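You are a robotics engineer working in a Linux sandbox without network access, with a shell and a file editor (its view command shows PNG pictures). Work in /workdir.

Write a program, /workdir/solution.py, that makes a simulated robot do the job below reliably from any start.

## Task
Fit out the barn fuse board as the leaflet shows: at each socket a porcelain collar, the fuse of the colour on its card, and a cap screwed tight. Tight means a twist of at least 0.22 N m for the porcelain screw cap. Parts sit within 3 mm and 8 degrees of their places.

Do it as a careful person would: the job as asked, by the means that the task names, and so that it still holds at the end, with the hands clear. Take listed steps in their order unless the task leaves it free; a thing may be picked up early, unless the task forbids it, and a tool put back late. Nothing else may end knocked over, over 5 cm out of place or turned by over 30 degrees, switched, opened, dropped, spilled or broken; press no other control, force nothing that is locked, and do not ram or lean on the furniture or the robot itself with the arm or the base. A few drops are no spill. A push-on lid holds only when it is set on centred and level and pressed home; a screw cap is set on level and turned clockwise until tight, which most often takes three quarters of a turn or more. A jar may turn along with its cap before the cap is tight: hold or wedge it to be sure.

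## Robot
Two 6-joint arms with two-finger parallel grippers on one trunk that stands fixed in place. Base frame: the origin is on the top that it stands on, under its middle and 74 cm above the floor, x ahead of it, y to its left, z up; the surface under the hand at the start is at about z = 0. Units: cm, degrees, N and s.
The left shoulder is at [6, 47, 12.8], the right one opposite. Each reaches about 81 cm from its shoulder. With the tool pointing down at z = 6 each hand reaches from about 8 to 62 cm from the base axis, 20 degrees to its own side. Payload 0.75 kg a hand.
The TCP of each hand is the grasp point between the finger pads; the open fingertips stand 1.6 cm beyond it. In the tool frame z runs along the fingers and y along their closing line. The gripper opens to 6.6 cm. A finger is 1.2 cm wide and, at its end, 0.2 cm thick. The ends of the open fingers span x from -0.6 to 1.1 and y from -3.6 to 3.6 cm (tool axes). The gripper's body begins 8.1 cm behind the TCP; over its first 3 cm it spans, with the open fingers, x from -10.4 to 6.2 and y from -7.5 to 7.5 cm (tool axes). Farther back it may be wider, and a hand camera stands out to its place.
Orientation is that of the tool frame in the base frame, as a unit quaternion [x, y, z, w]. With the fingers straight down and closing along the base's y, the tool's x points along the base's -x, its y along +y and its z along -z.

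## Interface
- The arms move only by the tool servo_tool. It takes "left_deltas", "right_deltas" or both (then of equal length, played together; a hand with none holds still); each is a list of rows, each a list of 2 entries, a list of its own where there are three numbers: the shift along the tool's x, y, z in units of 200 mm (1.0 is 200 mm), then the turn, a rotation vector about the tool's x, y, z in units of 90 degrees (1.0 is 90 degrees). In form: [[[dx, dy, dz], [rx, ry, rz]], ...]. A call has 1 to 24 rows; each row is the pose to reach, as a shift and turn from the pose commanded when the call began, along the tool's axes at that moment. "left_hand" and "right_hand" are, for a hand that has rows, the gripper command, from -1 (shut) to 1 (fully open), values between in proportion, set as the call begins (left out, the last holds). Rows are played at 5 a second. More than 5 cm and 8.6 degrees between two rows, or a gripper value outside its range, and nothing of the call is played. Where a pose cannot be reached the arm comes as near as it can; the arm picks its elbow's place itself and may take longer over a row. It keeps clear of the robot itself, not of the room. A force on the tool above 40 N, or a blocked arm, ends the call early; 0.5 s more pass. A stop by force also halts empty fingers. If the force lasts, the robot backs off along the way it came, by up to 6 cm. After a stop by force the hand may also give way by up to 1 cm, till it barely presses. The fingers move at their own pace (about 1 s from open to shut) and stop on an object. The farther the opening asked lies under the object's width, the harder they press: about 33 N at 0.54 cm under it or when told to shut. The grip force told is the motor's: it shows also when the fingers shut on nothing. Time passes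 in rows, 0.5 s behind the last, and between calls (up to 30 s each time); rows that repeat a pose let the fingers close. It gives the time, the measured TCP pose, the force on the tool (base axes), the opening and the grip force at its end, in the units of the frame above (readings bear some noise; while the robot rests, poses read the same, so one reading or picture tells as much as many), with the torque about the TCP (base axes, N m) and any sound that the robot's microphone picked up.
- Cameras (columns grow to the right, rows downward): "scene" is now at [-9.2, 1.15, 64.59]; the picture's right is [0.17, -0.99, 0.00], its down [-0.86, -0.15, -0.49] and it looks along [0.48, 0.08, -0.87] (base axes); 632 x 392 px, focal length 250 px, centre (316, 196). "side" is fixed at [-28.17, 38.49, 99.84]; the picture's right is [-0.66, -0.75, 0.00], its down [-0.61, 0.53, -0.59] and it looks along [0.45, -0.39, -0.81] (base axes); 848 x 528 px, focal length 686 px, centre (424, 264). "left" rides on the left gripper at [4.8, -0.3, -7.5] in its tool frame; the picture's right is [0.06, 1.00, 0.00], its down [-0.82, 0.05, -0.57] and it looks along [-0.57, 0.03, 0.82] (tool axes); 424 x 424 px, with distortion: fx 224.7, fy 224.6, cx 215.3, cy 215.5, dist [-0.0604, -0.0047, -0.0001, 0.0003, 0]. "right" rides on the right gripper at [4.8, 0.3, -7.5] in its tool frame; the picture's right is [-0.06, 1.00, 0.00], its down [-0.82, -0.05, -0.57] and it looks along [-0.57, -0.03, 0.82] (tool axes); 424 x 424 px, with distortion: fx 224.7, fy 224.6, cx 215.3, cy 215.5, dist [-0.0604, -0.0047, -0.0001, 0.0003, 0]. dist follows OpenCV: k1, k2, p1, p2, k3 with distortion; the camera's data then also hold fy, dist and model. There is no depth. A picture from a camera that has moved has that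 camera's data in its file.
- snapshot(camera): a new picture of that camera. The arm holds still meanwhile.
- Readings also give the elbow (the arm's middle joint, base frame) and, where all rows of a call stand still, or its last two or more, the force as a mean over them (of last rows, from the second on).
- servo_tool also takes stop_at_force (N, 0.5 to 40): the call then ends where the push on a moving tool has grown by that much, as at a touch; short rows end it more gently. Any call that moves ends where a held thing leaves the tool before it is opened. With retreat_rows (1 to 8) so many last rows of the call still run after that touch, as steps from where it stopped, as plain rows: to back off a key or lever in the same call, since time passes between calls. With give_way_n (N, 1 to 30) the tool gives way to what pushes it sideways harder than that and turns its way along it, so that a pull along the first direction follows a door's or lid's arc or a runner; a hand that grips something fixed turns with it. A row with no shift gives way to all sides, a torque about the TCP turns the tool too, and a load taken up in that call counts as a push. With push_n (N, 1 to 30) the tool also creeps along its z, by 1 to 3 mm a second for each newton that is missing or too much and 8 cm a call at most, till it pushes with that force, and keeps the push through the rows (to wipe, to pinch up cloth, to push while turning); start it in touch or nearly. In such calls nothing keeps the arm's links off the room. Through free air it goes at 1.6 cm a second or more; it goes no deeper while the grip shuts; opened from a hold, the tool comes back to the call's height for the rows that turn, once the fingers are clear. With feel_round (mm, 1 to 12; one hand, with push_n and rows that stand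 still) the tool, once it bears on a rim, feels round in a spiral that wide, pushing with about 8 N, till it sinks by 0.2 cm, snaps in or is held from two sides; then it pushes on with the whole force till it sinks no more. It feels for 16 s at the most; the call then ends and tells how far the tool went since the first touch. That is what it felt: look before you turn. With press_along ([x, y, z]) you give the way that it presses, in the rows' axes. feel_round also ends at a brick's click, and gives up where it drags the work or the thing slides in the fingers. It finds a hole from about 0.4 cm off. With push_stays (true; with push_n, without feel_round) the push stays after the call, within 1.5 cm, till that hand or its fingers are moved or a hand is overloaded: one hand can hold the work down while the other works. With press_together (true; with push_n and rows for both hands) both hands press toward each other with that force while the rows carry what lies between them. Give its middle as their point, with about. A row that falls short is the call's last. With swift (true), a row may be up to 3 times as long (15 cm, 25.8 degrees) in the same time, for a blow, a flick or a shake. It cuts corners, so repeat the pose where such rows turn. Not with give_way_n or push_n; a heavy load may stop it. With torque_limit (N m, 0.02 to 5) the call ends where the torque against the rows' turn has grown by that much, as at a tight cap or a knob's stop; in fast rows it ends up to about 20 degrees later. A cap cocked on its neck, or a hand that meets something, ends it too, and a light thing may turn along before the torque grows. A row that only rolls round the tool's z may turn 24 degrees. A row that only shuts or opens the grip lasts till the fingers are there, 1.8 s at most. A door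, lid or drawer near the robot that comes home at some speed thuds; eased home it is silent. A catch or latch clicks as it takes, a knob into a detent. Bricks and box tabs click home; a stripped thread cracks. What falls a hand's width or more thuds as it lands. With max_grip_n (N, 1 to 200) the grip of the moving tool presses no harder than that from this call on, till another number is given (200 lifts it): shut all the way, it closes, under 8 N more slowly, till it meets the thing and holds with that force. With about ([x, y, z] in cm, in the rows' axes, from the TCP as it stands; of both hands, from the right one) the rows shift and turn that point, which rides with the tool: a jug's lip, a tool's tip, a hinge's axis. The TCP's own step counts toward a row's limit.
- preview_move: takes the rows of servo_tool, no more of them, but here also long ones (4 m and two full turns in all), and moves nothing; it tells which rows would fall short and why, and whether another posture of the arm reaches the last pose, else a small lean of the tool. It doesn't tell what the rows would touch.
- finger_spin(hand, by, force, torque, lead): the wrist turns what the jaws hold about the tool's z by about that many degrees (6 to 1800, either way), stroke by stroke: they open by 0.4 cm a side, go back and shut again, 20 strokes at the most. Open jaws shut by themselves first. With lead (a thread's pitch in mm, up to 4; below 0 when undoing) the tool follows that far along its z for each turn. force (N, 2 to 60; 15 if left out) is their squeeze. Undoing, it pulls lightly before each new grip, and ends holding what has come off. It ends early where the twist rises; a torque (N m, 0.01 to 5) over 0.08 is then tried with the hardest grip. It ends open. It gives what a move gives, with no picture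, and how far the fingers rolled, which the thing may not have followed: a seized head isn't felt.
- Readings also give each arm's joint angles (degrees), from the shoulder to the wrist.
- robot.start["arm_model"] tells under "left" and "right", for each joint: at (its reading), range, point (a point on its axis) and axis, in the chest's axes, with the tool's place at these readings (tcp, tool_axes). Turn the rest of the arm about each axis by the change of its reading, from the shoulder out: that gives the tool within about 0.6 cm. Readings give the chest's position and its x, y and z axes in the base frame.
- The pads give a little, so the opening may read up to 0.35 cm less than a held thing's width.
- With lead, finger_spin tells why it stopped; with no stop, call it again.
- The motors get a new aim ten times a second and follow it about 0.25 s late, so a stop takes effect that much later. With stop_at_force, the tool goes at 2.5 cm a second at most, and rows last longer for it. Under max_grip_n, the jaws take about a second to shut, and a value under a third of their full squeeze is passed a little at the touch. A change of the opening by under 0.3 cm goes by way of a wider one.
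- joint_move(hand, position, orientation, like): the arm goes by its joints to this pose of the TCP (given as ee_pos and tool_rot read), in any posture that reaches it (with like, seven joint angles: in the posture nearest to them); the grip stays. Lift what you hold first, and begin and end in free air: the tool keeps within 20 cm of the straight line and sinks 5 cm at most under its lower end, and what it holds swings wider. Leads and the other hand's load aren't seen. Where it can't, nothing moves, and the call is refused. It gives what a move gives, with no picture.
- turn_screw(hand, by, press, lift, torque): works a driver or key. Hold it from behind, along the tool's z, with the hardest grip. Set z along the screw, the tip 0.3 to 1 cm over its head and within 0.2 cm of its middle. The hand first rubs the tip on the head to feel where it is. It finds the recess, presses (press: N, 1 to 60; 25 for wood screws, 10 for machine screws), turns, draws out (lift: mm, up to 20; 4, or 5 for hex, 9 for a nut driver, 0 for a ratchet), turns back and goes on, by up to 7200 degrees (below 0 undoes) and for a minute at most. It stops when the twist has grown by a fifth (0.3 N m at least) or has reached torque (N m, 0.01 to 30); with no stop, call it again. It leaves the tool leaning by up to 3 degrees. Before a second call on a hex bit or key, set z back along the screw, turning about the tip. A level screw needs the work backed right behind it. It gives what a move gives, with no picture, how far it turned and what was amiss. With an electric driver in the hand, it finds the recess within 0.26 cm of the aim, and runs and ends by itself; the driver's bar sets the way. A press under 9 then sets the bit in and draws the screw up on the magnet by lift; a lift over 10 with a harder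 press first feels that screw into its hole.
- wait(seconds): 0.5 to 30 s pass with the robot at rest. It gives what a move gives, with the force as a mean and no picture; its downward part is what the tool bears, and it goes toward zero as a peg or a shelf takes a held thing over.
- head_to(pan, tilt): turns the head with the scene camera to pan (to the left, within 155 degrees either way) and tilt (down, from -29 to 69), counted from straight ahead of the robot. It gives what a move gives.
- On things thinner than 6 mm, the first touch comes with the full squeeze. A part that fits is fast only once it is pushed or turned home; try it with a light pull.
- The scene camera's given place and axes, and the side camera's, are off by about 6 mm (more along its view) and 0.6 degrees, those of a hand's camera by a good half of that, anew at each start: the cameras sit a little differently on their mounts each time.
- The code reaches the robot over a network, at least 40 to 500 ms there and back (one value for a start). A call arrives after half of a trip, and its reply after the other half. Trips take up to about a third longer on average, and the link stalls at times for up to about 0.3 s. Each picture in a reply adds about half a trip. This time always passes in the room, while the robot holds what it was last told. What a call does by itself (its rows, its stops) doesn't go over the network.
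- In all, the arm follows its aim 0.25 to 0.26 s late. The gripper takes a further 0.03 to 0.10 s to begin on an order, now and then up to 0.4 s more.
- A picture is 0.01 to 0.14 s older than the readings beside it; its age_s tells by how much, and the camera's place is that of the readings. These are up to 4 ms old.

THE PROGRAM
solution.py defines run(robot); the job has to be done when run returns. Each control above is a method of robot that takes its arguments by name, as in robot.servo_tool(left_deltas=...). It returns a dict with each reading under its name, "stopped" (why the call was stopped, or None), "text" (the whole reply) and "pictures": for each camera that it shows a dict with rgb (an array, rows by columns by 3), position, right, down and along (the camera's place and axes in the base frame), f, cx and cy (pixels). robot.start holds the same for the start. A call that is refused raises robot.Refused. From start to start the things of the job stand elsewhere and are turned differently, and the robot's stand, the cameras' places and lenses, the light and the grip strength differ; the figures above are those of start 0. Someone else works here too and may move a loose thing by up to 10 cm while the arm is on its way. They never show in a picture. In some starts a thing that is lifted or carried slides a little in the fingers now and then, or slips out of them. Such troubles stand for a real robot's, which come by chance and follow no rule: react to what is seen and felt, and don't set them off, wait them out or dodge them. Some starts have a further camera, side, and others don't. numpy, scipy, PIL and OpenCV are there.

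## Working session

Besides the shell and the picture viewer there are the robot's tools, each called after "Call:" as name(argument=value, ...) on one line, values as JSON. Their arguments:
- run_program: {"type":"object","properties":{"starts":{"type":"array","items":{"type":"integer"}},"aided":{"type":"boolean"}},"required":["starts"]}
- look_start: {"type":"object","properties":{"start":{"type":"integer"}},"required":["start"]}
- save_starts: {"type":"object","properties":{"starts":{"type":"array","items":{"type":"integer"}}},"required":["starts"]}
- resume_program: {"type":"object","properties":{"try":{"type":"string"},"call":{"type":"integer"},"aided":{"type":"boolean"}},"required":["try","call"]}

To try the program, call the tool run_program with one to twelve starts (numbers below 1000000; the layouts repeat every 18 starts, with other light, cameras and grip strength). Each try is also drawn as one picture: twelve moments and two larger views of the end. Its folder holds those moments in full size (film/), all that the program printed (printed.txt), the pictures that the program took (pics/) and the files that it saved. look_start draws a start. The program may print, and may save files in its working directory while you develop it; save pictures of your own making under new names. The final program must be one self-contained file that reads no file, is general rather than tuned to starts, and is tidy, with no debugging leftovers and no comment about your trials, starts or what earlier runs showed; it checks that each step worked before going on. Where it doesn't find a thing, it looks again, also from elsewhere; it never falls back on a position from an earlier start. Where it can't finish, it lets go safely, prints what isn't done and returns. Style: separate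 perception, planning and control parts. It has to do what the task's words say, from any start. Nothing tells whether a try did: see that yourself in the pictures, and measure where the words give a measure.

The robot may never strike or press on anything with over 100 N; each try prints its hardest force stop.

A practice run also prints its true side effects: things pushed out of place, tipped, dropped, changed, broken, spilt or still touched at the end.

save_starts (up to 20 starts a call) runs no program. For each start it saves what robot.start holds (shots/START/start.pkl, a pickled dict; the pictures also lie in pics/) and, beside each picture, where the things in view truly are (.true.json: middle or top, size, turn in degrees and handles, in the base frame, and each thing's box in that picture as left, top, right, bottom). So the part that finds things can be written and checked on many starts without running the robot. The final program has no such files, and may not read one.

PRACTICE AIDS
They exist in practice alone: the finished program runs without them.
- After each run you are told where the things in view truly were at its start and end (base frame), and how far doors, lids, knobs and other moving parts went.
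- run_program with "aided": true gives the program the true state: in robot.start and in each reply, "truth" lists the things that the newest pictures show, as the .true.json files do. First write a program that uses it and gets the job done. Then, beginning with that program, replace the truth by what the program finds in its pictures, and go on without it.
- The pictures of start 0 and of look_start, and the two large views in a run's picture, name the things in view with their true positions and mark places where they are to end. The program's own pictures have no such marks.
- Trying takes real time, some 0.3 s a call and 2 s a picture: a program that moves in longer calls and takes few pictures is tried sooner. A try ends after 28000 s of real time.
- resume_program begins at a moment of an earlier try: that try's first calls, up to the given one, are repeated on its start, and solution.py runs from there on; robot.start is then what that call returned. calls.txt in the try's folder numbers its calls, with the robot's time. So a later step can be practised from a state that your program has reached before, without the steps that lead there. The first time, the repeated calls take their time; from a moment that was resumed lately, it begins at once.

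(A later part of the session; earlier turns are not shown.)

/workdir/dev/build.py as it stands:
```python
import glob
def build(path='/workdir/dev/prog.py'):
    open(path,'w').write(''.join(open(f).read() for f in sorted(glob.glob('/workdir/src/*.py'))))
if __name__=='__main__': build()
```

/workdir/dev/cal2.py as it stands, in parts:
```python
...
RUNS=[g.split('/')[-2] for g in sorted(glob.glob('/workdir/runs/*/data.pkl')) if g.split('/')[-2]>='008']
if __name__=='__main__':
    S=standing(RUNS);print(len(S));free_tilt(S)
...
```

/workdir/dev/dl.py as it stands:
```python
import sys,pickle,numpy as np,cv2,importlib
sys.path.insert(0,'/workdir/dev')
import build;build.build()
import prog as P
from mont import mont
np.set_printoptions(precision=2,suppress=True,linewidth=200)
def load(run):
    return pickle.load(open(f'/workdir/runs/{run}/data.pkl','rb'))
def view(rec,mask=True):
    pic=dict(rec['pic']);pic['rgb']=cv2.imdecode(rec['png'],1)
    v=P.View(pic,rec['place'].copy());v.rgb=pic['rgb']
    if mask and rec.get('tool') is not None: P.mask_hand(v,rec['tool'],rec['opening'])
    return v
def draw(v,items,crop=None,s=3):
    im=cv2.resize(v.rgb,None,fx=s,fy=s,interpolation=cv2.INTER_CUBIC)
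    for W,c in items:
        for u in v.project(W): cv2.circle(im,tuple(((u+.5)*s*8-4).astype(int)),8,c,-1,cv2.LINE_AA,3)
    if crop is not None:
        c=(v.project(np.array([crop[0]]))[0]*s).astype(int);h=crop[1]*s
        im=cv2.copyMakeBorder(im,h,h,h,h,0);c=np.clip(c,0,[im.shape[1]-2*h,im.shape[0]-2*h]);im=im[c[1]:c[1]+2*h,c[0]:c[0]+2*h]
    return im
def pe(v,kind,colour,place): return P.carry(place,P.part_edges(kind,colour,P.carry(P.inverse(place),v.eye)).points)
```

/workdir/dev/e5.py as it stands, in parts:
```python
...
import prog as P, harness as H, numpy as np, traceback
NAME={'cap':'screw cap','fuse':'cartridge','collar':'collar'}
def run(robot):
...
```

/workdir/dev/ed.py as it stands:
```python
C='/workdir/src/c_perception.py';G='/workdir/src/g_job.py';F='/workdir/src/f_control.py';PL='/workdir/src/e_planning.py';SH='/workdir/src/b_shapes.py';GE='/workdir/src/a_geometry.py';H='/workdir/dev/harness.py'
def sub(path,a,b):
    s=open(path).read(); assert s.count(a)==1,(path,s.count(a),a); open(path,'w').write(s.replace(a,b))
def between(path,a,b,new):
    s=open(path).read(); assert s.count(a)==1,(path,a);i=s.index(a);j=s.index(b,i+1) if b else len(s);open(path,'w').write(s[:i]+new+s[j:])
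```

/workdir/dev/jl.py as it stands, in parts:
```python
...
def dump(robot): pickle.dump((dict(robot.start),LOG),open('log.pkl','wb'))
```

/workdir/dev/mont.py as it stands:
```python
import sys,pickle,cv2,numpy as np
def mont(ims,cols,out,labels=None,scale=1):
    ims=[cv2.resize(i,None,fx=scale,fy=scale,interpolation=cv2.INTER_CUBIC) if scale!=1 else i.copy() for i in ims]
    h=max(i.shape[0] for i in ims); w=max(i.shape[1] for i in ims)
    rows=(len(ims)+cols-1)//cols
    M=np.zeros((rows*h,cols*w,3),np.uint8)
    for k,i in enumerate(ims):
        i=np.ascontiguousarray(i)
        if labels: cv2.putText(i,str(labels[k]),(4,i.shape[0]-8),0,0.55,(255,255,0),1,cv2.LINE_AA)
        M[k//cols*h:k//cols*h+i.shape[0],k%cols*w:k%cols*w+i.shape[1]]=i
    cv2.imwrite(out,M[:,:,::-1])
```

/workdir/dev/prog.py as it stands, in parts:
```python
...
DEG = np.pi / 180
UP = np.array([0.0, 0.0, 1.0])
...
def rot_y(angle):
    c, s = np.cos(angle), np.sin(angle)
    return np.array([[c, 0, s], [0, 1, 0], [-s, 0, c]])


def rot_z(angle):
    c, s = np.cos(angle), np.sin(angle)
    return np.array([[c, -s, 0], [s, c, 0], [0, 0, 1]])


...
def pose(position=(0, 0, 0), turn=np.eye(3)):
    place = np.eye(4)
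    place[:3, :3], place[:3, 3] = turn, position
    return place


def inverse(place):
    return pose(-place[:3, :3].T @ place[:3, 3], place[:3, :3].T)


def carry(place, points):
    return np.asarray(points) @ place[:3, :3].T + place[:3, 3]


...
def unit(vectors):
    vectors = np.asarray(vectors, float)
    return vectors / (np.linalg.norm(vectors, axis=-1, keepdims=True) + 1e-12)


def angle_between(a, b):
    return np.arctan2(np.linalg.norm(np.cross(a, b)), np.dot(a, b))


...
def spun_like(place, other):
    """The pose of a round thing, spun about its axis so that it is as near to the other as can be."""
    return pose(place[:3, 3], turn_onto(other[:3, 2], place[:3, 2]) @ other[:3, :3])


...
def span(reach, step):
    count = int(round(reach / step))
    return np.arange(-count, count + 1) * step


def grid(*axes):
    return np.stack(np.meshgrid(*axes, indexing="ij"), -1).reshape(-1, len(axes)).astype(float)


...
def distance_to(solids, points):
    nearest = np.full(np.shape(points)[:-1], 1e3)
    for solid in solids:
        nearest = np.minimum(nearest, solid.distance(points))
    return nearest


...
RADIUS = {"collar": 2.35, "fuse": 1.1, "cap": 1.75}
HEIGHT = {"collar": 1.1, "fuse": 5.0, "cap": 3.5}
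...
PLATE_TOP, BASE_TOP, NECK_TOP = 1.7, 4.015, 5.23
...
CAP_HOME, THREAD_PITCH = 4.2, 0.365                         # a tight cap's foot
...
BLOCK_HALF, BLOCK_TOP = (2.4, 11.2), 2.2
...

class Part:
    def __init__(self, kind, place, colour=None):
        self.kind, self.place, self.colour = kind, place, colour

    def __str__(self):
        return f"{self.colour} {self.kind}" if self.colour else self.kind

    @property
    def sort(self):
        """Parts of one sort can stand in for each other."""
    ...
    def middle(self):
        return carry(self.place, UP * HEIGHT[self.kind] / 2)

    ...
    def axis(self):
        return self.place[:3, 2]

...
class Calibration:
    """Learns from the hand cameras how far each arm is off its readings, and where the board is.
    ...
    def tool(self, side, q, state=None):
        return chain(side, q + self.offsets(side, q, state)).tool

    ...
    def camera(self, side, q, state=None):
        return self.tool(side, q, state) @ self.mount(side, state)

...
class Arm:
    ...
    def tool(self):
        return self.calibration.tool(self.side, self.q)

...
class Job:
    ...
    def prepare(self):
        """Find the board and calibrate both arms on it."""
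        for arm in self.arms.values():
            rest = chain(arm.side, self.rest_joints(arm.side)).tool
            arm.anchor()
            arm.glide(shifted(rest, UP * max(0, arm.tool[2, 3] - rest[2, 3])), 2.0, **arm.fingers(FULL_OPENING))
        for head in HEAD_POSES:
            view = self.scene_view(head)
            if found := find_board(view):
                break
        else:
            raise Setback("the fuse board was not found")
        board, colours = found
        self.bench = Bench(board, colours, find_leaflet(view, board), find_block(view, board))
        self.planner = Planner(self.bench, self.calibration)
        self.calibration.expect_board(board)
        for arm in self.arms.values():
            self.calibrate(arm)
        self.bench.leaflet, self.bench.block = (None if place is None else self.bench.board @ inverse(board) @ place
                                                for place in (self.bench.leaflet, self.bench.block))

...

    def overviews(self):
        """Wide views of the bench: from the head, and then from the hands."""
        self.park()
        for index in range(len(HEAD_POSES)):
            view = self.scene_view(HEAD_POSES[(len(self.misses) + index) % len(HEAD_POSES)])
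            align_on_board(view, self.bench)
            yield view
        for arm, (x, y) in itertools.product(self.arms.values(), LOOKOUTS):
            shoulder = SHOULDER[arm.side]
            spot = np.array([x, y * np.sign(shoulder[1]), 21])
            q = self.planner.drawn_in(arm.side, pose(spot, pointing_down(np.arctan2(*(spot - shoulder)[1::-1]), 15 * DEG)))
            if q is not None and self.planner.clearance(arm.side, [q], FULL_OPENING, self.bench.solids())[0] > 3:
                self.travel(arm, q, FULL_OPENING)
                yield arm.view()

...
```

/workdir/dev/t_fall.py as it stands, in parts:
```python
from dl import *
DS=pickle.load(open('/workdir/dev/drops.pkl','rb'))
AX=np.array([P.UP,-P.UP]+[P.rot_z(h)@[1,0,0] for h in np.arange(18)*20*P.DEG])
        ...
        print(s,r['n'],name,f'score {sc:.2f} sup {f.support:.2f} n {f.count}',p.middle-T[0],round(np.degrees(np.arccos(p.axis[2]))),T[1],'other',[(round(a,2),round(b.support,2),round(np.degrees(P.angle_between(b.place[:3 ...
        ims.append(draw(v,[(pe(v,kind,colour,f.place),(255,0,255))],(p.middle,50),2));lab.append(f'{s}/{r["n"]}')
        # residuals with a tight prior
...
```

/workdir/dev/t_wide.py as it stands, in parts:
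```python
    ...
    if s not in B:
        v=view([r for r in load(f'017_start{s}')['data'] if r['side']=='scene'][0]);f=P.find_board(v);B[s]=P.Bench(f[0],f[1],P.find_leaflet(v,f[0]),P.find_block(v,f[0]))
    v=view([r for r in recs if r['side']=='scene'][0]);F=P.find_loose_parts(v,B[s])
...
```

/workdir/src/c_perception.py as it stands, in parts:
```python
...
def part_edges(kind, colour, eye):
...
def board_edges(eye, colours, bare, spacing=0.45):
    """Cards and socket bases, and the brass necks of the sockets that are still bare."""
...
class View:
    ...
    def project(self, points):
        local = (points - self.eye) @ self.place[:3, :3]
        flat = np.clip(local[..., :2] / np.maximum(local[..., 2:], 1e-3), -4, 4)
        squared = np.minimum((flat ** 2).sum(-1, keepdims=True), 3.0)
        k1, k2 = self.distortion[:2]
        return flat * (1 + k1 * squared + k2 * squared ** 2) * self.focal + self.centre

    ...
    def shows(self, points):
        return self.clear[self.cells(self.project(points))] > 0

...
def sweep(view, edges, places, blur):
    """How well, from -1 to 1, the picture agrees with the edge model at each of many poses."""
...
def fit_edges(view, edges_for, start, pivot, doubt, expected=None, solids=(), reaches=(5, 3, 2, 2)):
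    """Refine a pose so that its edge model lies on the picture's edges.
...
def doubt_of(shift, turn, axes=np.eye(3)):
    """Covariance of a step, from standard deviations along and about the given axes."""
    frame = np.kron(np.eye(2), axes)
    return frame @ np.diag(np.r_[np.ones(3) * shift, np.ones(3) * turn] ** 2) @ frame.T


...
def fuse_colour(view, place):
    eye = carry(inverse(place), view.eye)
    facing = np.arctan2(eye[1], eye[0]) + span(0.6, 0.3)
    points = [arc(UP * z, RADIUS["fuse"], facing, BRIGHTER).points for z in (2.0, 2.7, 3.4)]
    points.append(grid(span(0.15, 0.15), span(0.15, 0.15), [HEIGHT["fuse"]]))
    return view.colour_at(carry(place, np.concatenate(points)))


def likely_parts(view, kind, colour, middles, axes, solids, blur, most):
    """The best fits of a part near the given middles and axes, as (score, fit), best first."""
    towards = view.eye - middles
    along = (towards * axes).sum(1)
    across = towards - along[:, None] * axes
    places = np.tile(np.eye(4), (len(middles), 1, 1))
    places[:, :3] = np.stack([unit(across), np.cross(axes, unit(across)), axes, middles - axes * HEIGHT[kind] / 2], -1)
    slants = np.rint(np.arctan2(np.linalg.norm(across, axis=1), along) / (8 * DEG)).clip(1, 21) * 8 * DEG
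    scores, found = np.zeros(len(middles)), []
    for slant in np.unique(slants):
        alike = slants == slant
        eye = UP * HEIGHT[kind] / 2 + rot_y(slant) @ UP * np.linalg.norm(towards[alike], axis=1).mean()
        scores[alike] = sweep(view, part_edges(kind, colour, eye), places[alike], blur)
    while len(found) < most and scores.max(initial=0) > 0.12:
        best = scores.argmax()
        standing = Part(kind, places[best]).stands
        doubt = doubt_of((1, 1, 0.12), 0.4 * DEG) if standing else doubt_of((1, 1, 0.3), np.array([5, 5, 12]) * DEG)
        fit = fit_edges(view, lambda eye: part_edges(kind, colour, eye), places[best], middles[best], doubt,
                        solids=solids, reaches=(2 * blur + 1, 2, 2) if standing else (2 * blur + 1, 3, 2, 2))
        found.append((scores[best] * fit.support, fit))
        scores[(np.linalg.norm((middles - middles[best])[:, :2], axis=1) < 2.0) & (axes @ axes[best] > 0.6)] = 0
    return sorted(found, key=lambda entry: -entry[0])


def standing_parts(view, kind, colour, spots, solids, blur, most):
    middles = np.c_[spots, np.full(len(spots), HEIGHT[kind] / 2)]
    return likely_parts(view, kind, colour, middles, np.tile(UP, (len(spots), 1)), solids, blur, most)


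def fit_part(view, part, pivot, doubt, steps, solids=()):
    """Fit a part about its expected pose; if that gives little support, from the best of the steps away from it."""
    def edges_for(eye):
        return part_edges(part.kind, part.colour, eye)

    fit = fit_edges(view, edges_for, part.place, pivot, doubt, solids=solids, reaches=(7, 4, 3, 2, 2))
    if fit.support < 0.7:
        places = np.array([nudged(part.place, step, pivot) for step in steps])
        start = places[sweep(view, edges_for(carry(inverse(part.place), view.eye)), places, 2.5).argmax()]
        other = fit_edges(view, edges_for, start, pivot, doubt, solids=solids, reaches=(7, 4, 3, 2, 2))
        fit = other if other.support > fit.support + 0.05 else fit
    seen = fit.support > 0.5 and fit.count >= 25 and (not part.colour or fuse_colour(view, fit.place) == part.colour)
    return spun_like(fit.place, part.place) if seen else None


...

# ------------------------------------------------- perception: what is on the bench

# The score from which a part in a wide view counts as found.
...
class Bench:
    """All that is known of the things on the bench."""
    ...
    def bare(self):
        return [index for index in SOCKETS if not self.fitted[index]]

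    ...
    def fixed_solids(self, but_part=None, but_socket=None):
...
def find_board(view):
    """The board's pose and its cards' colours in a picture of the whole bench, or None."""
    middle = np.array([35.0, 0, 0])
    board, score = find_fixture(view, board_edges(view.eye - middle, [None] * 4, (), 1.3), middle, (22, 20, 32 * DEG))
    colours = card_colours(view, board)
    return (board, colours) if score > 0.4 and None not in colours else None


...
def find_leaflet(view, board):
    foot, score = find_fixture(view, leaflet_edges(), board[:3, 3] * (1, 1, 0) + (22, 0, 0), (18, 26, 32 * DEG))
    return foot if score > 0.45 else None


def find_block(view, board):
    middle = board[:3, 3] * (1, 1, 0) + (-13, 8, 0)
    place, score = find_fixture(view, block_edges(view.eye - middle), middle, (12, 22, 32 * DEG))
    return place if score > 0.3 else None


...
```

```bash
cd /workdir && cat > dev/p2.py <<'E'
from ed import *
between(C,"def likely_parts(","def fit_part(",'''def likely_parts(view, kind, colour, middles, axes, solids, blur, most):
    """The best fits of a part near the given middles and axes, as (score, fit), best first."""
    towards = view.eye - middles
    along = (towards * axes).sum(1)
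    across = towards - along[:, None] * axes
    places = np.tile(np.eye(4), (len(middles), 1, 1))
    places[:, :3] = np.stack([unit(across), np.cross(axes, unit(across)), axes, middles - axes * HEIGHT[kind] / 2], -1)
    slants = np.rint(np.arctan2(np.linalg.norm(across, axis=1), along) / (8 * DEG)).clip(1, 21) * 8 * DEG
    scores, found = np.zeros(len(middles)), []
    for slant in np.unique(slants):
        alike = slants == slant
        eye = UP * HEIGHT[kind] / 2 + rot_y(slant) @ UP * np.linalg.norm(towards[alike], axis=1).mean()
        scores[alike] = sweep(view, part_edges(kind, colour, eye), places[alike], blur)
    while len(found) < most and scores.max(initial=0) > 0.12:
        best = scores.argmax()
        lying = abs(axes[best, 2]) < 0.9
        fit = fit_edges(view, lambda eye: part_edges(kind, colour, eye), places[best], middles[best],
                        doubt_of((1, 1, 0.12), np.array([0.4, 0.4, 12 if lying else 0.4]) * DEG), solids=solids,
                        reaches=(2 * blur + 1, 3, 2, 2) if lying else (2 * blur + 1, 2, 2))
        found.append((scores[best] * fit.support, fit))
        scores[(np.linalg.norm((middles - middles[best])[:, :2], axis=1) < 2.0) & (axes @ axes[best] > 0.6)] = 0
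    return sorted(found, key=lambda entry: -entry[0])


def standing_parts(view, kind, colour, spots, solids, blur, most):
    middles = np.c_[spots, np.full(len(spots), HEIGHT[kind] / 2)]
    return likely_parts(view, kind, colour, middles, np.tile(UP, (len(spots), 1)), solids, blur, most)


def fallen_parts(view, kind, colour, spots, solids, blur):
    """Fits of a part that has come to rest in any way over one of the spots, the best supported first."""
    floors, axes = np.zeros(len(spots)), resting_axes(kind, 20 * DEG)
    for level in (PLATE_TOP, BLOCK_TOP, BASE_TOP, CAP_HOME + HEIGHT["cap"]):
        floors[distance_to(solids, np.c_[spots, np.full(len(spots), level - 0.1)]) < 0] = level
    middles = np.concatenate([np.c_[spots, floors + resting_height(kind, axis)] for axis in axes])
    free = view.shows(middles) & (distance_to(solids, middles) > 0.3)
    fits = []
    for _, flat in likely_parts(view, kind, colour, middles[free], np.repeat(axes, len(spots), 0)[free], solids, blur, 8):
        leaning = fit_edges(view, lambda eye: part_edges(kind, colour, eye), flat.place, Part(kind, flat.place).middle,
                            doubt_of((1, 1, 0.5), 12 * DEG), solids=solids, reaches=(7, 5, 3, 2, 2))
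        fits.append(leaning if leaning.support > max(0.8, flat.support + 0.15) else flat)
    return sorted(fits, key=lambda fit: -fit.support)


def is_part(view, fit, colour, support, count):
    return fit.support > support and fit.count >= count and (not colour or fuse_colour(view, fit.place) == colour)


''')
sub(C,'''    seen = fit.support > 0.5 and fit.count >= 25 and (not part.colour or fuse_colour(view, fit.place) == part.colour)
    return spun_like(fit.place, part.place) if seen else None''','''    return spun_like(fit.place, part.place) if is_part(view, fit, part.colour, 0.5, 25) else None''')
sub(SH,'''class Part:
''','''def resting_axes(kind, step):
    """The ways that a part's axis may point when it rests on something level."""
    level = [rot_z(heading)[:, 0] for heading in np.arange(step / 2, 2 * np.pi, step)]
    return np.array([UP, *level, -UP] if kind == "cap" else [UP, *level])


def resting_height(kind, axis):
    """The height of a resting part's middle."""
    return HEIGHT[kind] / 2 if abs(axis[2]) > 0.5 else RADIUS[kind]


class Part:
''')
E
cd dev && python p2.py && cat > t_stray.py <<'E'
from dl import *
import time
from multiprocessing import Pool
NAME={'cap':'screw cap','fuse':'cartridge','collar':'collar'}
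def bench_of(run):
    D=load(run);v=view([r for r in D['data'] if r['side']=='scene'][0]);f=P.find_board(v);b=P.pose((*D['state'][:2],0),P.rot_z(D['state'][2]))
    m=b@P.inverse(f[0]);l,k=P.find_leaflet(v,f[0]),P.find_block(v,f[0])
    return D,P.Bench(b,f[1],None if l is None else m@l,None if k is None else m@k)
def one(run):
    D,B=bench_of(run);out=[]
    recs=[r for r in D['data'] if r['caller'] in('calibrate','overviews')]
    recs=[r for r in recs if r['caller']=='calibrate'][3::3]
    T0=[r for r in D['data'] if r['side']=='scene'][0]['truth']
    for r in recs:
        v=view(r);c=v.eye+v.place[:3,2]*0;d=r['tool'][:3,:3]@P.rot_y(-17*P.DEG)@P.UP;c=v.eye-d*v.eye[2]/d[2]
        sp=c[:2]+P.grid(P.span(13,.45),P.span(13,.45))
        TT={(t['name'],round(t['centre'][0]),round(t['centre'][1])):t for t in T0+r['truth'] if any(n in t['name'] for n in NAME.values())}.values()
        for kind,colour in [('collar',None),('cap',None)]+[('fuse',c) for c in P.HUES]:
            t=time.time();F=P.fallen_parts(v,kind,colour,sp,B.fixed_solids(),1.5)
            for f in F:
                if not P.is_part(v,f,colour,0.6,25): continue
                p=P.Part(kind,f.place,colour);n=min(TT,key=lambda t:np.linalg.norm(p.middle-t['centre']));dd=np.linalg.norm(p.middle-n['centre'])
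                ok=dd<1.5 and NAME[kind] in n['name'] and (colour or '') in n['name'] and p.axis[2]>.9
                out.append((run,r['n'],p.sort,'true' if ok else 'onpart' if dd<3.2 else 'FALSE',round(f.support,2),f.count,P.carry(P.inverse(B.board),p.middle).round(1),round(p.axis[2],2),f.place,round(time.time()-t,1)))
    return out
if __name__=='__main__':
    cv2.setNumThreads(1)
    with Pool(2) as p: R=sum(p.map(one,[f'015_start{s}' for s in (26,27,28,29,30,31,32,33,35,36,37,38)]),[])
    pickle.dump(R,open('/tmp/stray.pkl','wb'))
    for s in ('collar','cap',*P.HUES):
        for k in ('true','onpart','FALSE'): print(s,k,sorted([(float(r[4]),r[5]) for r in R if r[2]==s and r[3]==k],reverse=k!='true')[:14],len([r for r in R if r[2]==s and r[3]==k]))
    print(np.mean([r[-1] for r in R]))
E
time OMP_NUM_THREADS=1 python t_stray.py
```

```text
collar true [(0.85, 72), (0.9, 64)] 2
collar onpart [(0.96, 26), (0.93, 25), (0.9, 46), (0.9, 46), (0.84, 31), (0.81, 30)] 6
collar FALSE [(0.82, 41), (0.82, 33), (0.82, 27), (0.79, 31), (0.79, 31), (0.79, 30), (0.78, 31), (0.77, 27), (0.77, 27), (0.77, 27), (0.75, 27), (0.75, 27), (0.74, 31), (0.74, 28)] 35
cap true [(0.98, 54), (0.98, 55), (0.98, 65), (0.99, 66), (0.99, 69), (0.99, 69), (1.0, 65), (1.0, 70), (1.0, 70), (1.0, 73), (1.0, 73)] 11
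cap onpart [(0.88, 38), (0.75, 53), (0.67, 36)] 3
cap FALSE [(1.0, 40), (1.0, 35), (1.0, 25), (0.97, 33), (0.92, 36), (0.92, 34), (0.91, 40), (0.9, 35), (0.89, 40), (0.89, 34), (0.88, 35), (0.86, 30), (0.85, 46), (0.85, 28)] 37
green true [(0.77, 53), (0.91, 83), (0.92, 47), (0.93, 85), (0.96, 89)] 5
green onpart [] 0
green FALSE [] 0
blue true [(0.89, 41), (0.9, 76)] 2
blue onpart [] 0
blue FALSE [(0.85, 44), (0.83, 48), (0.82, 45), (0.8, 44), (0.78, 43), (0.74, 43), (0.7, 38), (0.66, 31)] 8
red true [(0.9, 84), (0.91, 85), (0.92, 82)] 3
red onpart [] 0
red FALSE [(0.65, 50), (0.64, 49)] 2
yellow true [(0.84, 48), (0.86, 60), (0.9, 84), (0.92, 74), (0.95, 37), (0.96, 43), (0.96, 52), (0.97, 57), (0.97, 88), (0.97, 88)] 10
yellow onpart [] 0
yellow FALSE [(0.87, 34), (0.86, 30), (0.79, 30), (0.73, 40), (0.65, 36), (0.65, 31), (0.65, 26), (0.63, 36), (0.63, 33), (0.61, 34), (0.6, 29)] 11
1.5822222222222222
real	4m25.846s
user	8m3.751s
sys	0m31.606s
```

```bash
cd /workdir/dev && cat > t_stray2.py <<'E'
from dl import *
R=pickle.load(open('/tmp/stray.pkl','rb'));DD={}
ims=[];lab=[]
for s,n in (('cap',20),('collar',14),('blue',4),('yellow',4)):
  for r in sorted([r for r in R if r[2]==s and r[3]!='true'],key=lambda r:-r[4])[:n]:
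    if r[0] not in DD: DD[r[0]]=load(r[0])['data']
    v=view([x for x in DD[r[0]] if x['n']==r[1]][0]);kind=s if s in P.KINDS else 'fuse';col=None if s in P.KINDS else s;p=P.Part(kind,r[8])
    ims.append(draw(v,[(pe(v,kind,col,r[8]),(255,0,255))],(p.middle,45),2));lab.append(f'{s} {r[4]} {r[5]} {r[7]}')
mont(ims,7,'/workdir/v/a.png',lab)
E
python t_stray2.py
```

```text
(no output)
```

View /workdir/v/a.png

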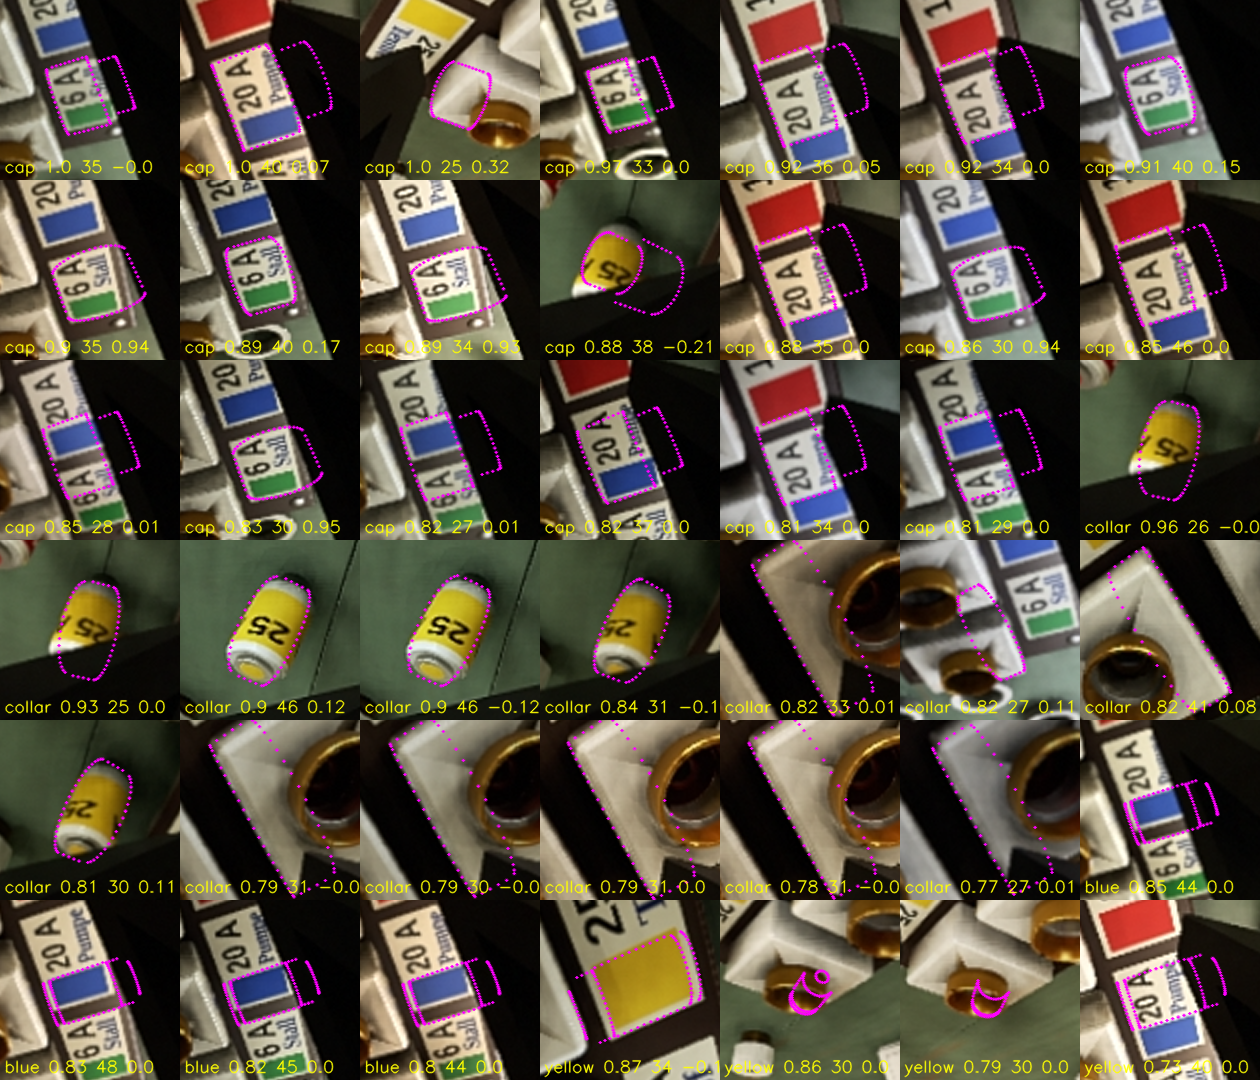

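```bash
cd /workdir/dev && cat > p3.py <<'E'
from ed import *
sub(C,'''# ------------------------------------------------- perception: what is on the bench
''','''def mask_board_lines(view, bench):
    points = carry(bench.board, board_edges(carry(inverse(bench.board), view.eye), bench.colours, bench.bare(), 0.15).points)
    for pixel, distance in zip(view.project(points), np.linalg.norm(points - view.eye, axis=1)):
        cv2.circle(view.clear, np.rint(pixel).astype(int).tolist(), int(1 + 0.2 * view.focal[0] / distance), 0, -1)


# ------------------------------------------------- perception: what is on the bench
''')
E
python p3.py && cat > t_stray.py <<'E'
from dl import *
import time
from multiprocessing import Pool
NAME={'cap':'screw cap','fuse':'cartridge','collar':'collar'}
def bench_of(run):
    D=load(run);v=view([r for r in D['data'] if r['side']=='scene'][0]);f=P.find_board(v);b=P.pose((*D['state'][:2],0),P.rot_z(D['state'][2]))
    m=b@P.inverse(f[0]);l,k=P.find_leaflet(v,f[0]),P.find_block(v,f[0])
    return D,P.Bench(b,f[1],None if l is None else m@l,None if k is None else m@k)
def share(v,kind,colour,f): return f.count/len(P.part_edges(kind,colour,P.carry(P.inverse(f.place),v.eye)).points)
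def recam(D,r):
    c=P.Calibration(D['mounts']);c.state=D['state'];r=dict(r);r['place']=c.camera(r['side'],r['q']);r['tool']=c.tool(r['side'],r['q']);return r
def one(run):
    D,B=bench_of(run);out=[]
    recs=[r for r in D['data'] if r['caller']=='calibrate'][3::3]
    T0=[r for r in D['data'] if r['side']=='scene'][0]['truth']
    for r in recs:
        r=recam(D,r);v=view(r);P.mask_board_lines(v,B);d=r['tool'][:3,:3]@P.rot_y(-17*P.DEG)@P.UP;c=v.eye-d*v.eye[2]/d[2]
        sp=c[:2]+P.grid(P.span(13,.45),P.span(13,.45))
        TT={(t['name'],round(t['centre'][0]),round(t['centre'][1])):t for t in T0+r['truth'] if any(n in t['name'] for n in NAME.values())}.values()
        for kind,colour in [('collar',None),('cap',None)]+[('fuse',c) for c in ('blue','yellow')]:
            t=time.time();F=P.fallen_parts(v,kind,colour,sp,B.fixed_solids(),1.5)
            for f in F:
                if not P.is_part(v,f,colour,0.6,20): continue
                p=P.Part(kind,f.place,colour);n=min(TT,key=lambda t:np.linalg.norm(p.middle-t['centre']));dd=np.linalg.norm(p.middle-n['centre'])
                ok=dd<1.5 and NAME[kind] in n['name'] and (colour or '') in n['name'] and p.axis[2]>.9
                out.append((run,r['n'],p.sort,'true' if ok else 'onpart' if dd<3.2 else 'FALSE',round(f.support,2),round(share(v,kind,colour,f),2),P.carry(P.inverse(B.board),p.middle).round(1),round(p.axis[2],2),f.place,round(time.time()-t,1)))
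    return out
if __name__=='__main__':
    cv2.setNumThreads(1)
    with Pool(2) as p: R=sum(p.map(one,[f'015_start{s}' for s in (26,27,28,29,30,31,32,33,35,36,37,38)]),[])
    pickle.dump(R,open('/tmp/stray.pkl','wb'))
    for s in ('collar','cap','blue','yellow'):
        for k in ('true','onpart','FALSE'): print(s,k,sorted([(r[5],float(r[4])) for r in R if r[2]==s and r[3]==k],reverse=k!='true')[:12],len([r for r in R if r[2]==s and r[3]==k]))
    print(np.mean([r[-1] for r in R]))
E
time OMP_NUM_THREADS=1 python t_stray.py
```

```text
collar true [(0.67, 0.9), (0.77, 0.85)] 2
collar onpart [(0.92, 0.92), (0.9, 0.9), (0.63, 0.84), (0.62, 0.62), (0.51, 0.96), (0.51, 0.96), (0.48, 0.62), (0.45, 0.77)] 8
collar FALSE [(1.04, 0.85), (0.66, 0.82), (0.62, 0.82), (0.6, 0.86), (0.56, 0.8), (0.56, 0.68), (0.56, 0.67), (0.56, 0.64), (0.56, 0.64), (0.55, 0.82), (0.54, 0.82), (0.54, 0.77)] 65
cap true [(0.74, 0.98), (0.93, 0.98), (0.93, 1.0), (0.99, 0.99), (0.99, 0.99), (0.99, 0.99), (1.0, 1.0), (1.0, 1.0), (1.0, 1.0), (1.0, 1.0)] 10
cap onpart [(0.76, 0.76), (0.6, 0.6), (0.53, 0.67), (0.49, 0.64), (0.45, 0.81), (0.41, 0.61), (0.4, 0.62), (0.36, 0.65), (0.3, 0.68)] 9
cap FALSE [(0.59, 0.65), (0.54, 0.82), (0.49, 0.61), (0.47, 0.65), (0.43, 0.64), (0.38, 0.65), (0.36, 0.68), (0.34, 0.67), (0.34, 0.67), (0.32, 0.61), (0.23, 0.87)] 11
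blue true [(0.53, 0.89), (0.9, 0.9)] 2
blue onpart [] 0
blue FALSE [(0.31, 0.6), (0.29, 0.81), (0.26, 0.71)] 3
yellow true [(0.44, 0.95), (0.51, 0.83), (0.54, 0.86), (0.56, 0.96), (0.65, 0.86), (0.7, 0.97), (0.87, 0.87), (0.9, 0.9), (0.93, 0.92), (0.94, 0.94), (0.97, 0.97), (0.98, 0.98)] 12
yellow onpart [] 0
yellow FALSE [(0.28, 0.71), (0.22, 0.7), (0.22, 0.68), (0.22, 0.66)] 4
1.373015873015873
real	2m42.158s
user	4m53.457s
sys	0m26.024s
```

```bash
cd /workdir/dev && cat > t_fall2.py <<'E'
from t_stray import *
DS=pickle.load(open('/workdir/dev/drops.pkl','rb'));BB={};ims=[];lab=[]
for s,n,name,T,recs in DS:
    if not T[1] and T[0][2]<2.7 and 'collar' not in name: continue
    if 'collar' in name and not T[1] and T[0][2]<1: continue
    if s not in BB: BB[s]=bench_of(f'017_start{s}')
    D,B=BB[s];kind=name.split()[-1];colour=name.split()[0] if kind=='fuse' else None
    for r in [r for r in recs if r['side']!='scene']:
        v=view(r)
        if not v.shows(np.array([T[0]]))[0]: continue
        P.mask_board_lines(v,B);sp=np.array(T[0][:2])+P.grid(P.span(4,.45),P.span(4,.45))+.2
        F=P.fallen_parts(v,kind,colour,sp,B.fixed_solids(),1.5)
        if not F: print(s,r['n'],name,'none');continue
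        f=F[0];p=P.Part(kind,f.place)
        print(s,r['n'],name,T[0][2],T[1],f'range {np.linalg.norm(v.eye-p.middle):.0f} sup {f.support:.2f} share {share(v,kind,colour,f):.2f}',p.middle-T[0],round(np.degrees(np.arccos(p.axis[2]))),'|',[(round(float(g.support),2),round(share(v,kind,colour,g),2),round(np.degrees(P.angle_between(g.place[:3,2],p.axis)))) for g in F[1:3]])
        ims.append(draw(v,[(pe(v,kind,colour,f.place),(255,0,255))],(p.middle,40),2));lab.append(f'{s}/{r["n"]}')
R=pickle.load(open('/tmp/stray.pkl','rb'))
for r in sorted([r for r in R if r[2]=='collar' and r[3]=='FALSE'],key=lambda r:-r[5])[:3]:
    v=view(recam(load(r[0]),[x for x in load(r[0])['data'] if x['n']==r[1]][0]));ims.append(draw(v,[(pe(v,'collar',None,r[8]),(255,0,255))],(r[8][:3,3],40),2));lab.append(f'F {r[5]}')
mont(ims,9,'/workdir/v/a.png',lab)
E
python t_fall2.py
```

```text
18 84 collar 2.4 90 range 21 sup 1.00 share 1.00 [ 0.03  0.02 -0.25] 93 | [(0.96, 0.96, 177), (0.92, 0.92, 178)]
18 86 collar 2.4 90 range 15 sup 0.88 share 0.88 [-0.11  0.15 -0.03] 89 | [(0.86, 0.86, 180), (0.3, 0.3, 87)]
18 100 blue fuse 4.7 0 range 22 sup 0.61 share 0.61 [0.06 0.14 0.  ] 0 | [(0.33, 0.19, 90), (0.26, 0.21, 90)]
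18 105 blue fuse 4.7 0 range 21 sup 0.93 share 0.93 [0.14 0.13 0.  ] 0 | [(0.29, 0.29, 90), (0.28, 0.28, 90)]
18 107 blue fuse 4.7 0 range 15 sup 0.96 share 0.96 [ 0.08  0.24 -0.02] 0 | [(0.39, 0.39, 90), (0.35, 0.35, 90)]
18 109 blue fuse 4.7 0 range 13 sup 0.94 share 0.94 [ 0.2   0.14 -0.02] 0 | [(0.55, 0.42, 90), (0.49, 0.33, 90)]
19 157 red fuse 1.1 90 range 29 sup 0.85 share 0.85 [ 0.52  0.79 -0.09] 90 | [(0.78, 0.78, 180), (0.49, 0.49, 119)]
19 163 red fuse 1.1 90 range 21 sup 0.92 share 0.92 [0.61 0.74 0.01] 90 | [(0.59, 0.59, 179), (0.34, 0.34, 179)]
19 165 red fuse 1.1 90 range 15 sup 0.93 share 0.93 [0.59 0.7  0.01] 90 | [(0.7, 0.7, 180), (0.3, 0.3, 102)]
19 167 red fuse 1.1 90 range 13 sup 0.81 share 0.81 [ 0.64  0.66 -0.14] 90 | [(0.28, 0.28, 166), (0.28, 0.28, 178)]
19 186 yellow fuse 1.1 90 range 21 sup 0.98 share 0.98 [0.33 0.4  0.06] 90 | [(0.62, 0.62, 180), (0.31, 0.31, 179)]
19 188 yellow fuse 1.1 90 range 15 sup 0.91 share 0.91 [0.37 0.37 0.01] 90 | [(0.61, 0.61, 180), (0.2, 0.2, 92)]
19 190 yellow fuse 1.1 90 range 13 sup 0.81 share 0.81 [ 0.37  0.31 -0.07] 90 | [(0.62, 0.62, 180), (0.37, 0.37, 56)]
19 213 cap 1.7 180 range 21 sup 0.96 share 0.96 [0.57 0.3  0.13] 180 | [(0.63, 0.63, 180), (0.46, 0.46, 90)]
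19 215 cap 1.7 180 range 15 sup 0.88 share 0.88 [ 0.67  0.3  -0.01] 179 | [(0.48, 0.48, 179), (0.44, 0.44, 90)]
19 217 cap 1.7 180 range 13 sup 0.92 share 0.92 [ 0.4   0.32 -0.11] 178 | [(0.46, 0.46, 90), (0.35, 0.35, 178)]
19 234 cap 1.7 180 range 29 sup 0.96 share 0.73 [ 0.69  0.57 -0.12] 180 | [(0.65, 0.62, 90), (0.65, 0.48, 90)]
19 240 cap 1.7 180 range 21 sup 0.96 share 0.96 [0.67 0.52 0.27] 180 | [(0.77, 0.77, 179), (0.51, 0.51, 90)]
19 242 cap 1.7 180 range 15 sup 0.97 share 0.97 [0.71 0.52 0.1 ] 179 | [(0.53, 0.53, 179), (0.51, 0.51, 90)]
19 244 cap 1.7 180 range 13 sup 0.87 share 0.87 [ 0.84  0.37 -0.14] 176 | [(0.47, 0.47, 86), (0.42, 0.42, 176)]
19 281 cap 1.8 90 range 23 sup 1.00 share 1.00 [0.77 0.47 0.18] 90 | [(0.67, 0.67, 180), (0.38, 0.38, 100)]
19 286 cap 1.8 90 range 21 sup 0.99 share 0.99 [0.72 0.42 0.21] 90 | [(0.67, 0.67, 180), (0.44, 0.44, 101)]
19 288 cap 1.8 90 range 15 sup 0.69 share 0.69 [0.75 0.35 0.16] 90 | [(0.62, 0.62, 180), (0.41, 0.41, 82)]
19 290 cap 1.8 90 range 13 sup 1.00 share 1.00 [0.72 0.33 0.15] 90 | [(0.4, 0.4, 102), (0.24, 0.24, 90)]
21 56 collar 4.8 0 range 17 sup 1.00 share 0.42 [ 0.01  0.27 -0.01] 0 | [(0.52, 0.34, 90), (0.48, 0.3, 90)]
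21 61 collar 4.8 0 range 21 sup 1.00 share 0.43 [ 0.08  0.29 -0.03] 0 | [(0.68, 0.56, 90), (0.67, 0.52, 90)]
21 63 collar 4.8 0 range 16 sup 0.97 share 0.45 [-0.05  0.24 -0.09] 0 | [(0.57, 0.4, 91), (0.56, 0.3, 90)]
21 65 collar 4.8 0 range 14 sup 0.90 share 0.51 [ 0.15  0.32 -0.1 ] 0 | [(0.53, 0.37, 89), (0.5, 0.37, 91)]
21 103 green fuse 1.1 90 range 29 sup 0.59 share 0.59 [ 0.4   0.26 -0.12] 90 | [(0.57, 0.57, 180), (0.43, 0.43, 0)]
21 109 green fuse 1.1 90 range 21 sup 0.86 share 0.86 [ 0.42  0.22 -0.02] 90 | [(0.51, 0.51, 179), (0.33, 0.33, 180)]
21 111 green fuse 1.1 90 range 16 sup 0.83 share 0.83 [ 0.25  0.26 -0.02] 90 | [(0.61, 0.61, 180), (0.24, 0.24, 103)]
21 113 green fuse 1.1 90 range 13 sup 0.65 share 0.65 [ 0.42  0.22 -0.13] 90 | [(0.33, 0.31, 179), (0.3, 0.3, 173)]
21 130 blue fuse 1.1 90 range 29 sup 1.00 share 0.66 [ 0.21  0.41 -0.02] 90 | [(0.92, 0.59, 179), (0.6, 0.3, 92)]
21 135 blue fuse 1.1 90 range 22 sup 0.93 share 0.93 [ 0.2   0.51 -0.05] 90 | [(0.66, 0.66, 180), (0.38, 0.38, 1)]
21 137 blue fuse 1.1 90 range 16 sup 0.97 share 0.97 [ 0.08  0.45 -0.09] 90 | [(0.78, 0.78, 180), (0.3, 0.3, 92)]
21 139 blue fuse 1.1 90 range 13 sup 0.85 share 0.85 [ 0.27  0.53 -0.15] 90 | [(0.32, 0.32, 54), (0.31, 0.31, 165)]
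21 153 red fuse 1.1 90 range 27 sup 1.00 share 0.57 [ 0.17  0.19 -0.02] 90 | [(1.0, 0.38, 180), (0.39, 0.23, 88)]
21 160 red fuse 1.1 90 range 22 sup 0.95 share 0.95 [ 0.11  0.29 -0.01] 90 | [(0.66, 0.66, 180), (0.41, 0.41, 90)]
21 162 red fuse 1.1 90 range 15 sup 0.91 share 0.91 [ 0.04  0.33 -0.16] 90 | [(0.48, 0.48, 179), (0.31, 0.31, 0)]
21 164 red fuse 1.1 90 range 13 sup 0.94 share 0.94 [ 0.14  0.29 -0.04] 90 | [(0.32, 0.32, 178), (0.31, 0.31, 180)]
21 200 cap 1.8 90 range 25 sup 1.00 share 1.00 [1.29 4.29 0.04] 0 | [(0.69, 0.69, 90), (0.53, 0.53, 90)]
21 205 cap 1.8 90 range 23 sup 0.92 share 0.92 [1.37 4.23 0.11] 0 | [(0.81, 0.81, 90), (0.56, 0.56, 90)]
21 207 cap 1.8 90 range 18 sup 0.84 share 0.84 [1.45 4.1  0.12] 0 | [(0.47, 0.47, 180), (0.38, 0.38, 90)]
21 209 cap 1.8 90 range 13 sup 0.99 share 0.99 [0.24 0.36 0.15] 90 | [(0.96, 0.76, 90), (0.49, 0.49, 98)]
21 225 cap 1.8 90 range 24 sup 0.95 share 0.95 [0.24 0.13 0.09] 90 | [(0.77, 0.67, 180), (0.64, 0.39, 81)]
21 232 cap 1.8 90 range 22 sup 0.98 share 0.98 [0.21 0.18 0.01] 90 | [(0.74, 0.64, 179), (0.58, 0.58, 102)]
21 234 cap 1.8 90 range 15 sup 0.77 share 0.75 [ 0.11  0.22 -0.06] 90 | [(0.43, 0.43, 157), (0.39, 0.36, 89)]
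21 236 cap 1.8 90 range 13 sup 0.91 share 0.91 [0.28 0.22 0.03] 90 | [(0.76, 0.6, 179), (0.47, 0.47, 98)]
21 255 cap 1.7 180 range 26 sup 0.93 share 0.62 [0.34 0.49 0.05] 180 | [(0.64, 0.36, 90), (0.57, 0.41, 179)]
21 260 cap 1.7 180 range 22 sup 0.96 share 0.96 [0.27 0.43 0.21] 180 | [(0.61, 0.61, 180), (0.49, 0.49, 90)]
21 262 cap 1.7 180 range 15 sup 0.88 share 0.88 [0.31 0.39 0.09] 180 | [(0.5, 0.5, 90), (0.47, 0.47, 90)]
21 264 cap 1.7 180 range 13 sup 1.00 share 1.00 [0.23 0.34 0.09] 179 | [(0.49, 0.49, 90), (0.44, 0.44, 179)]
```

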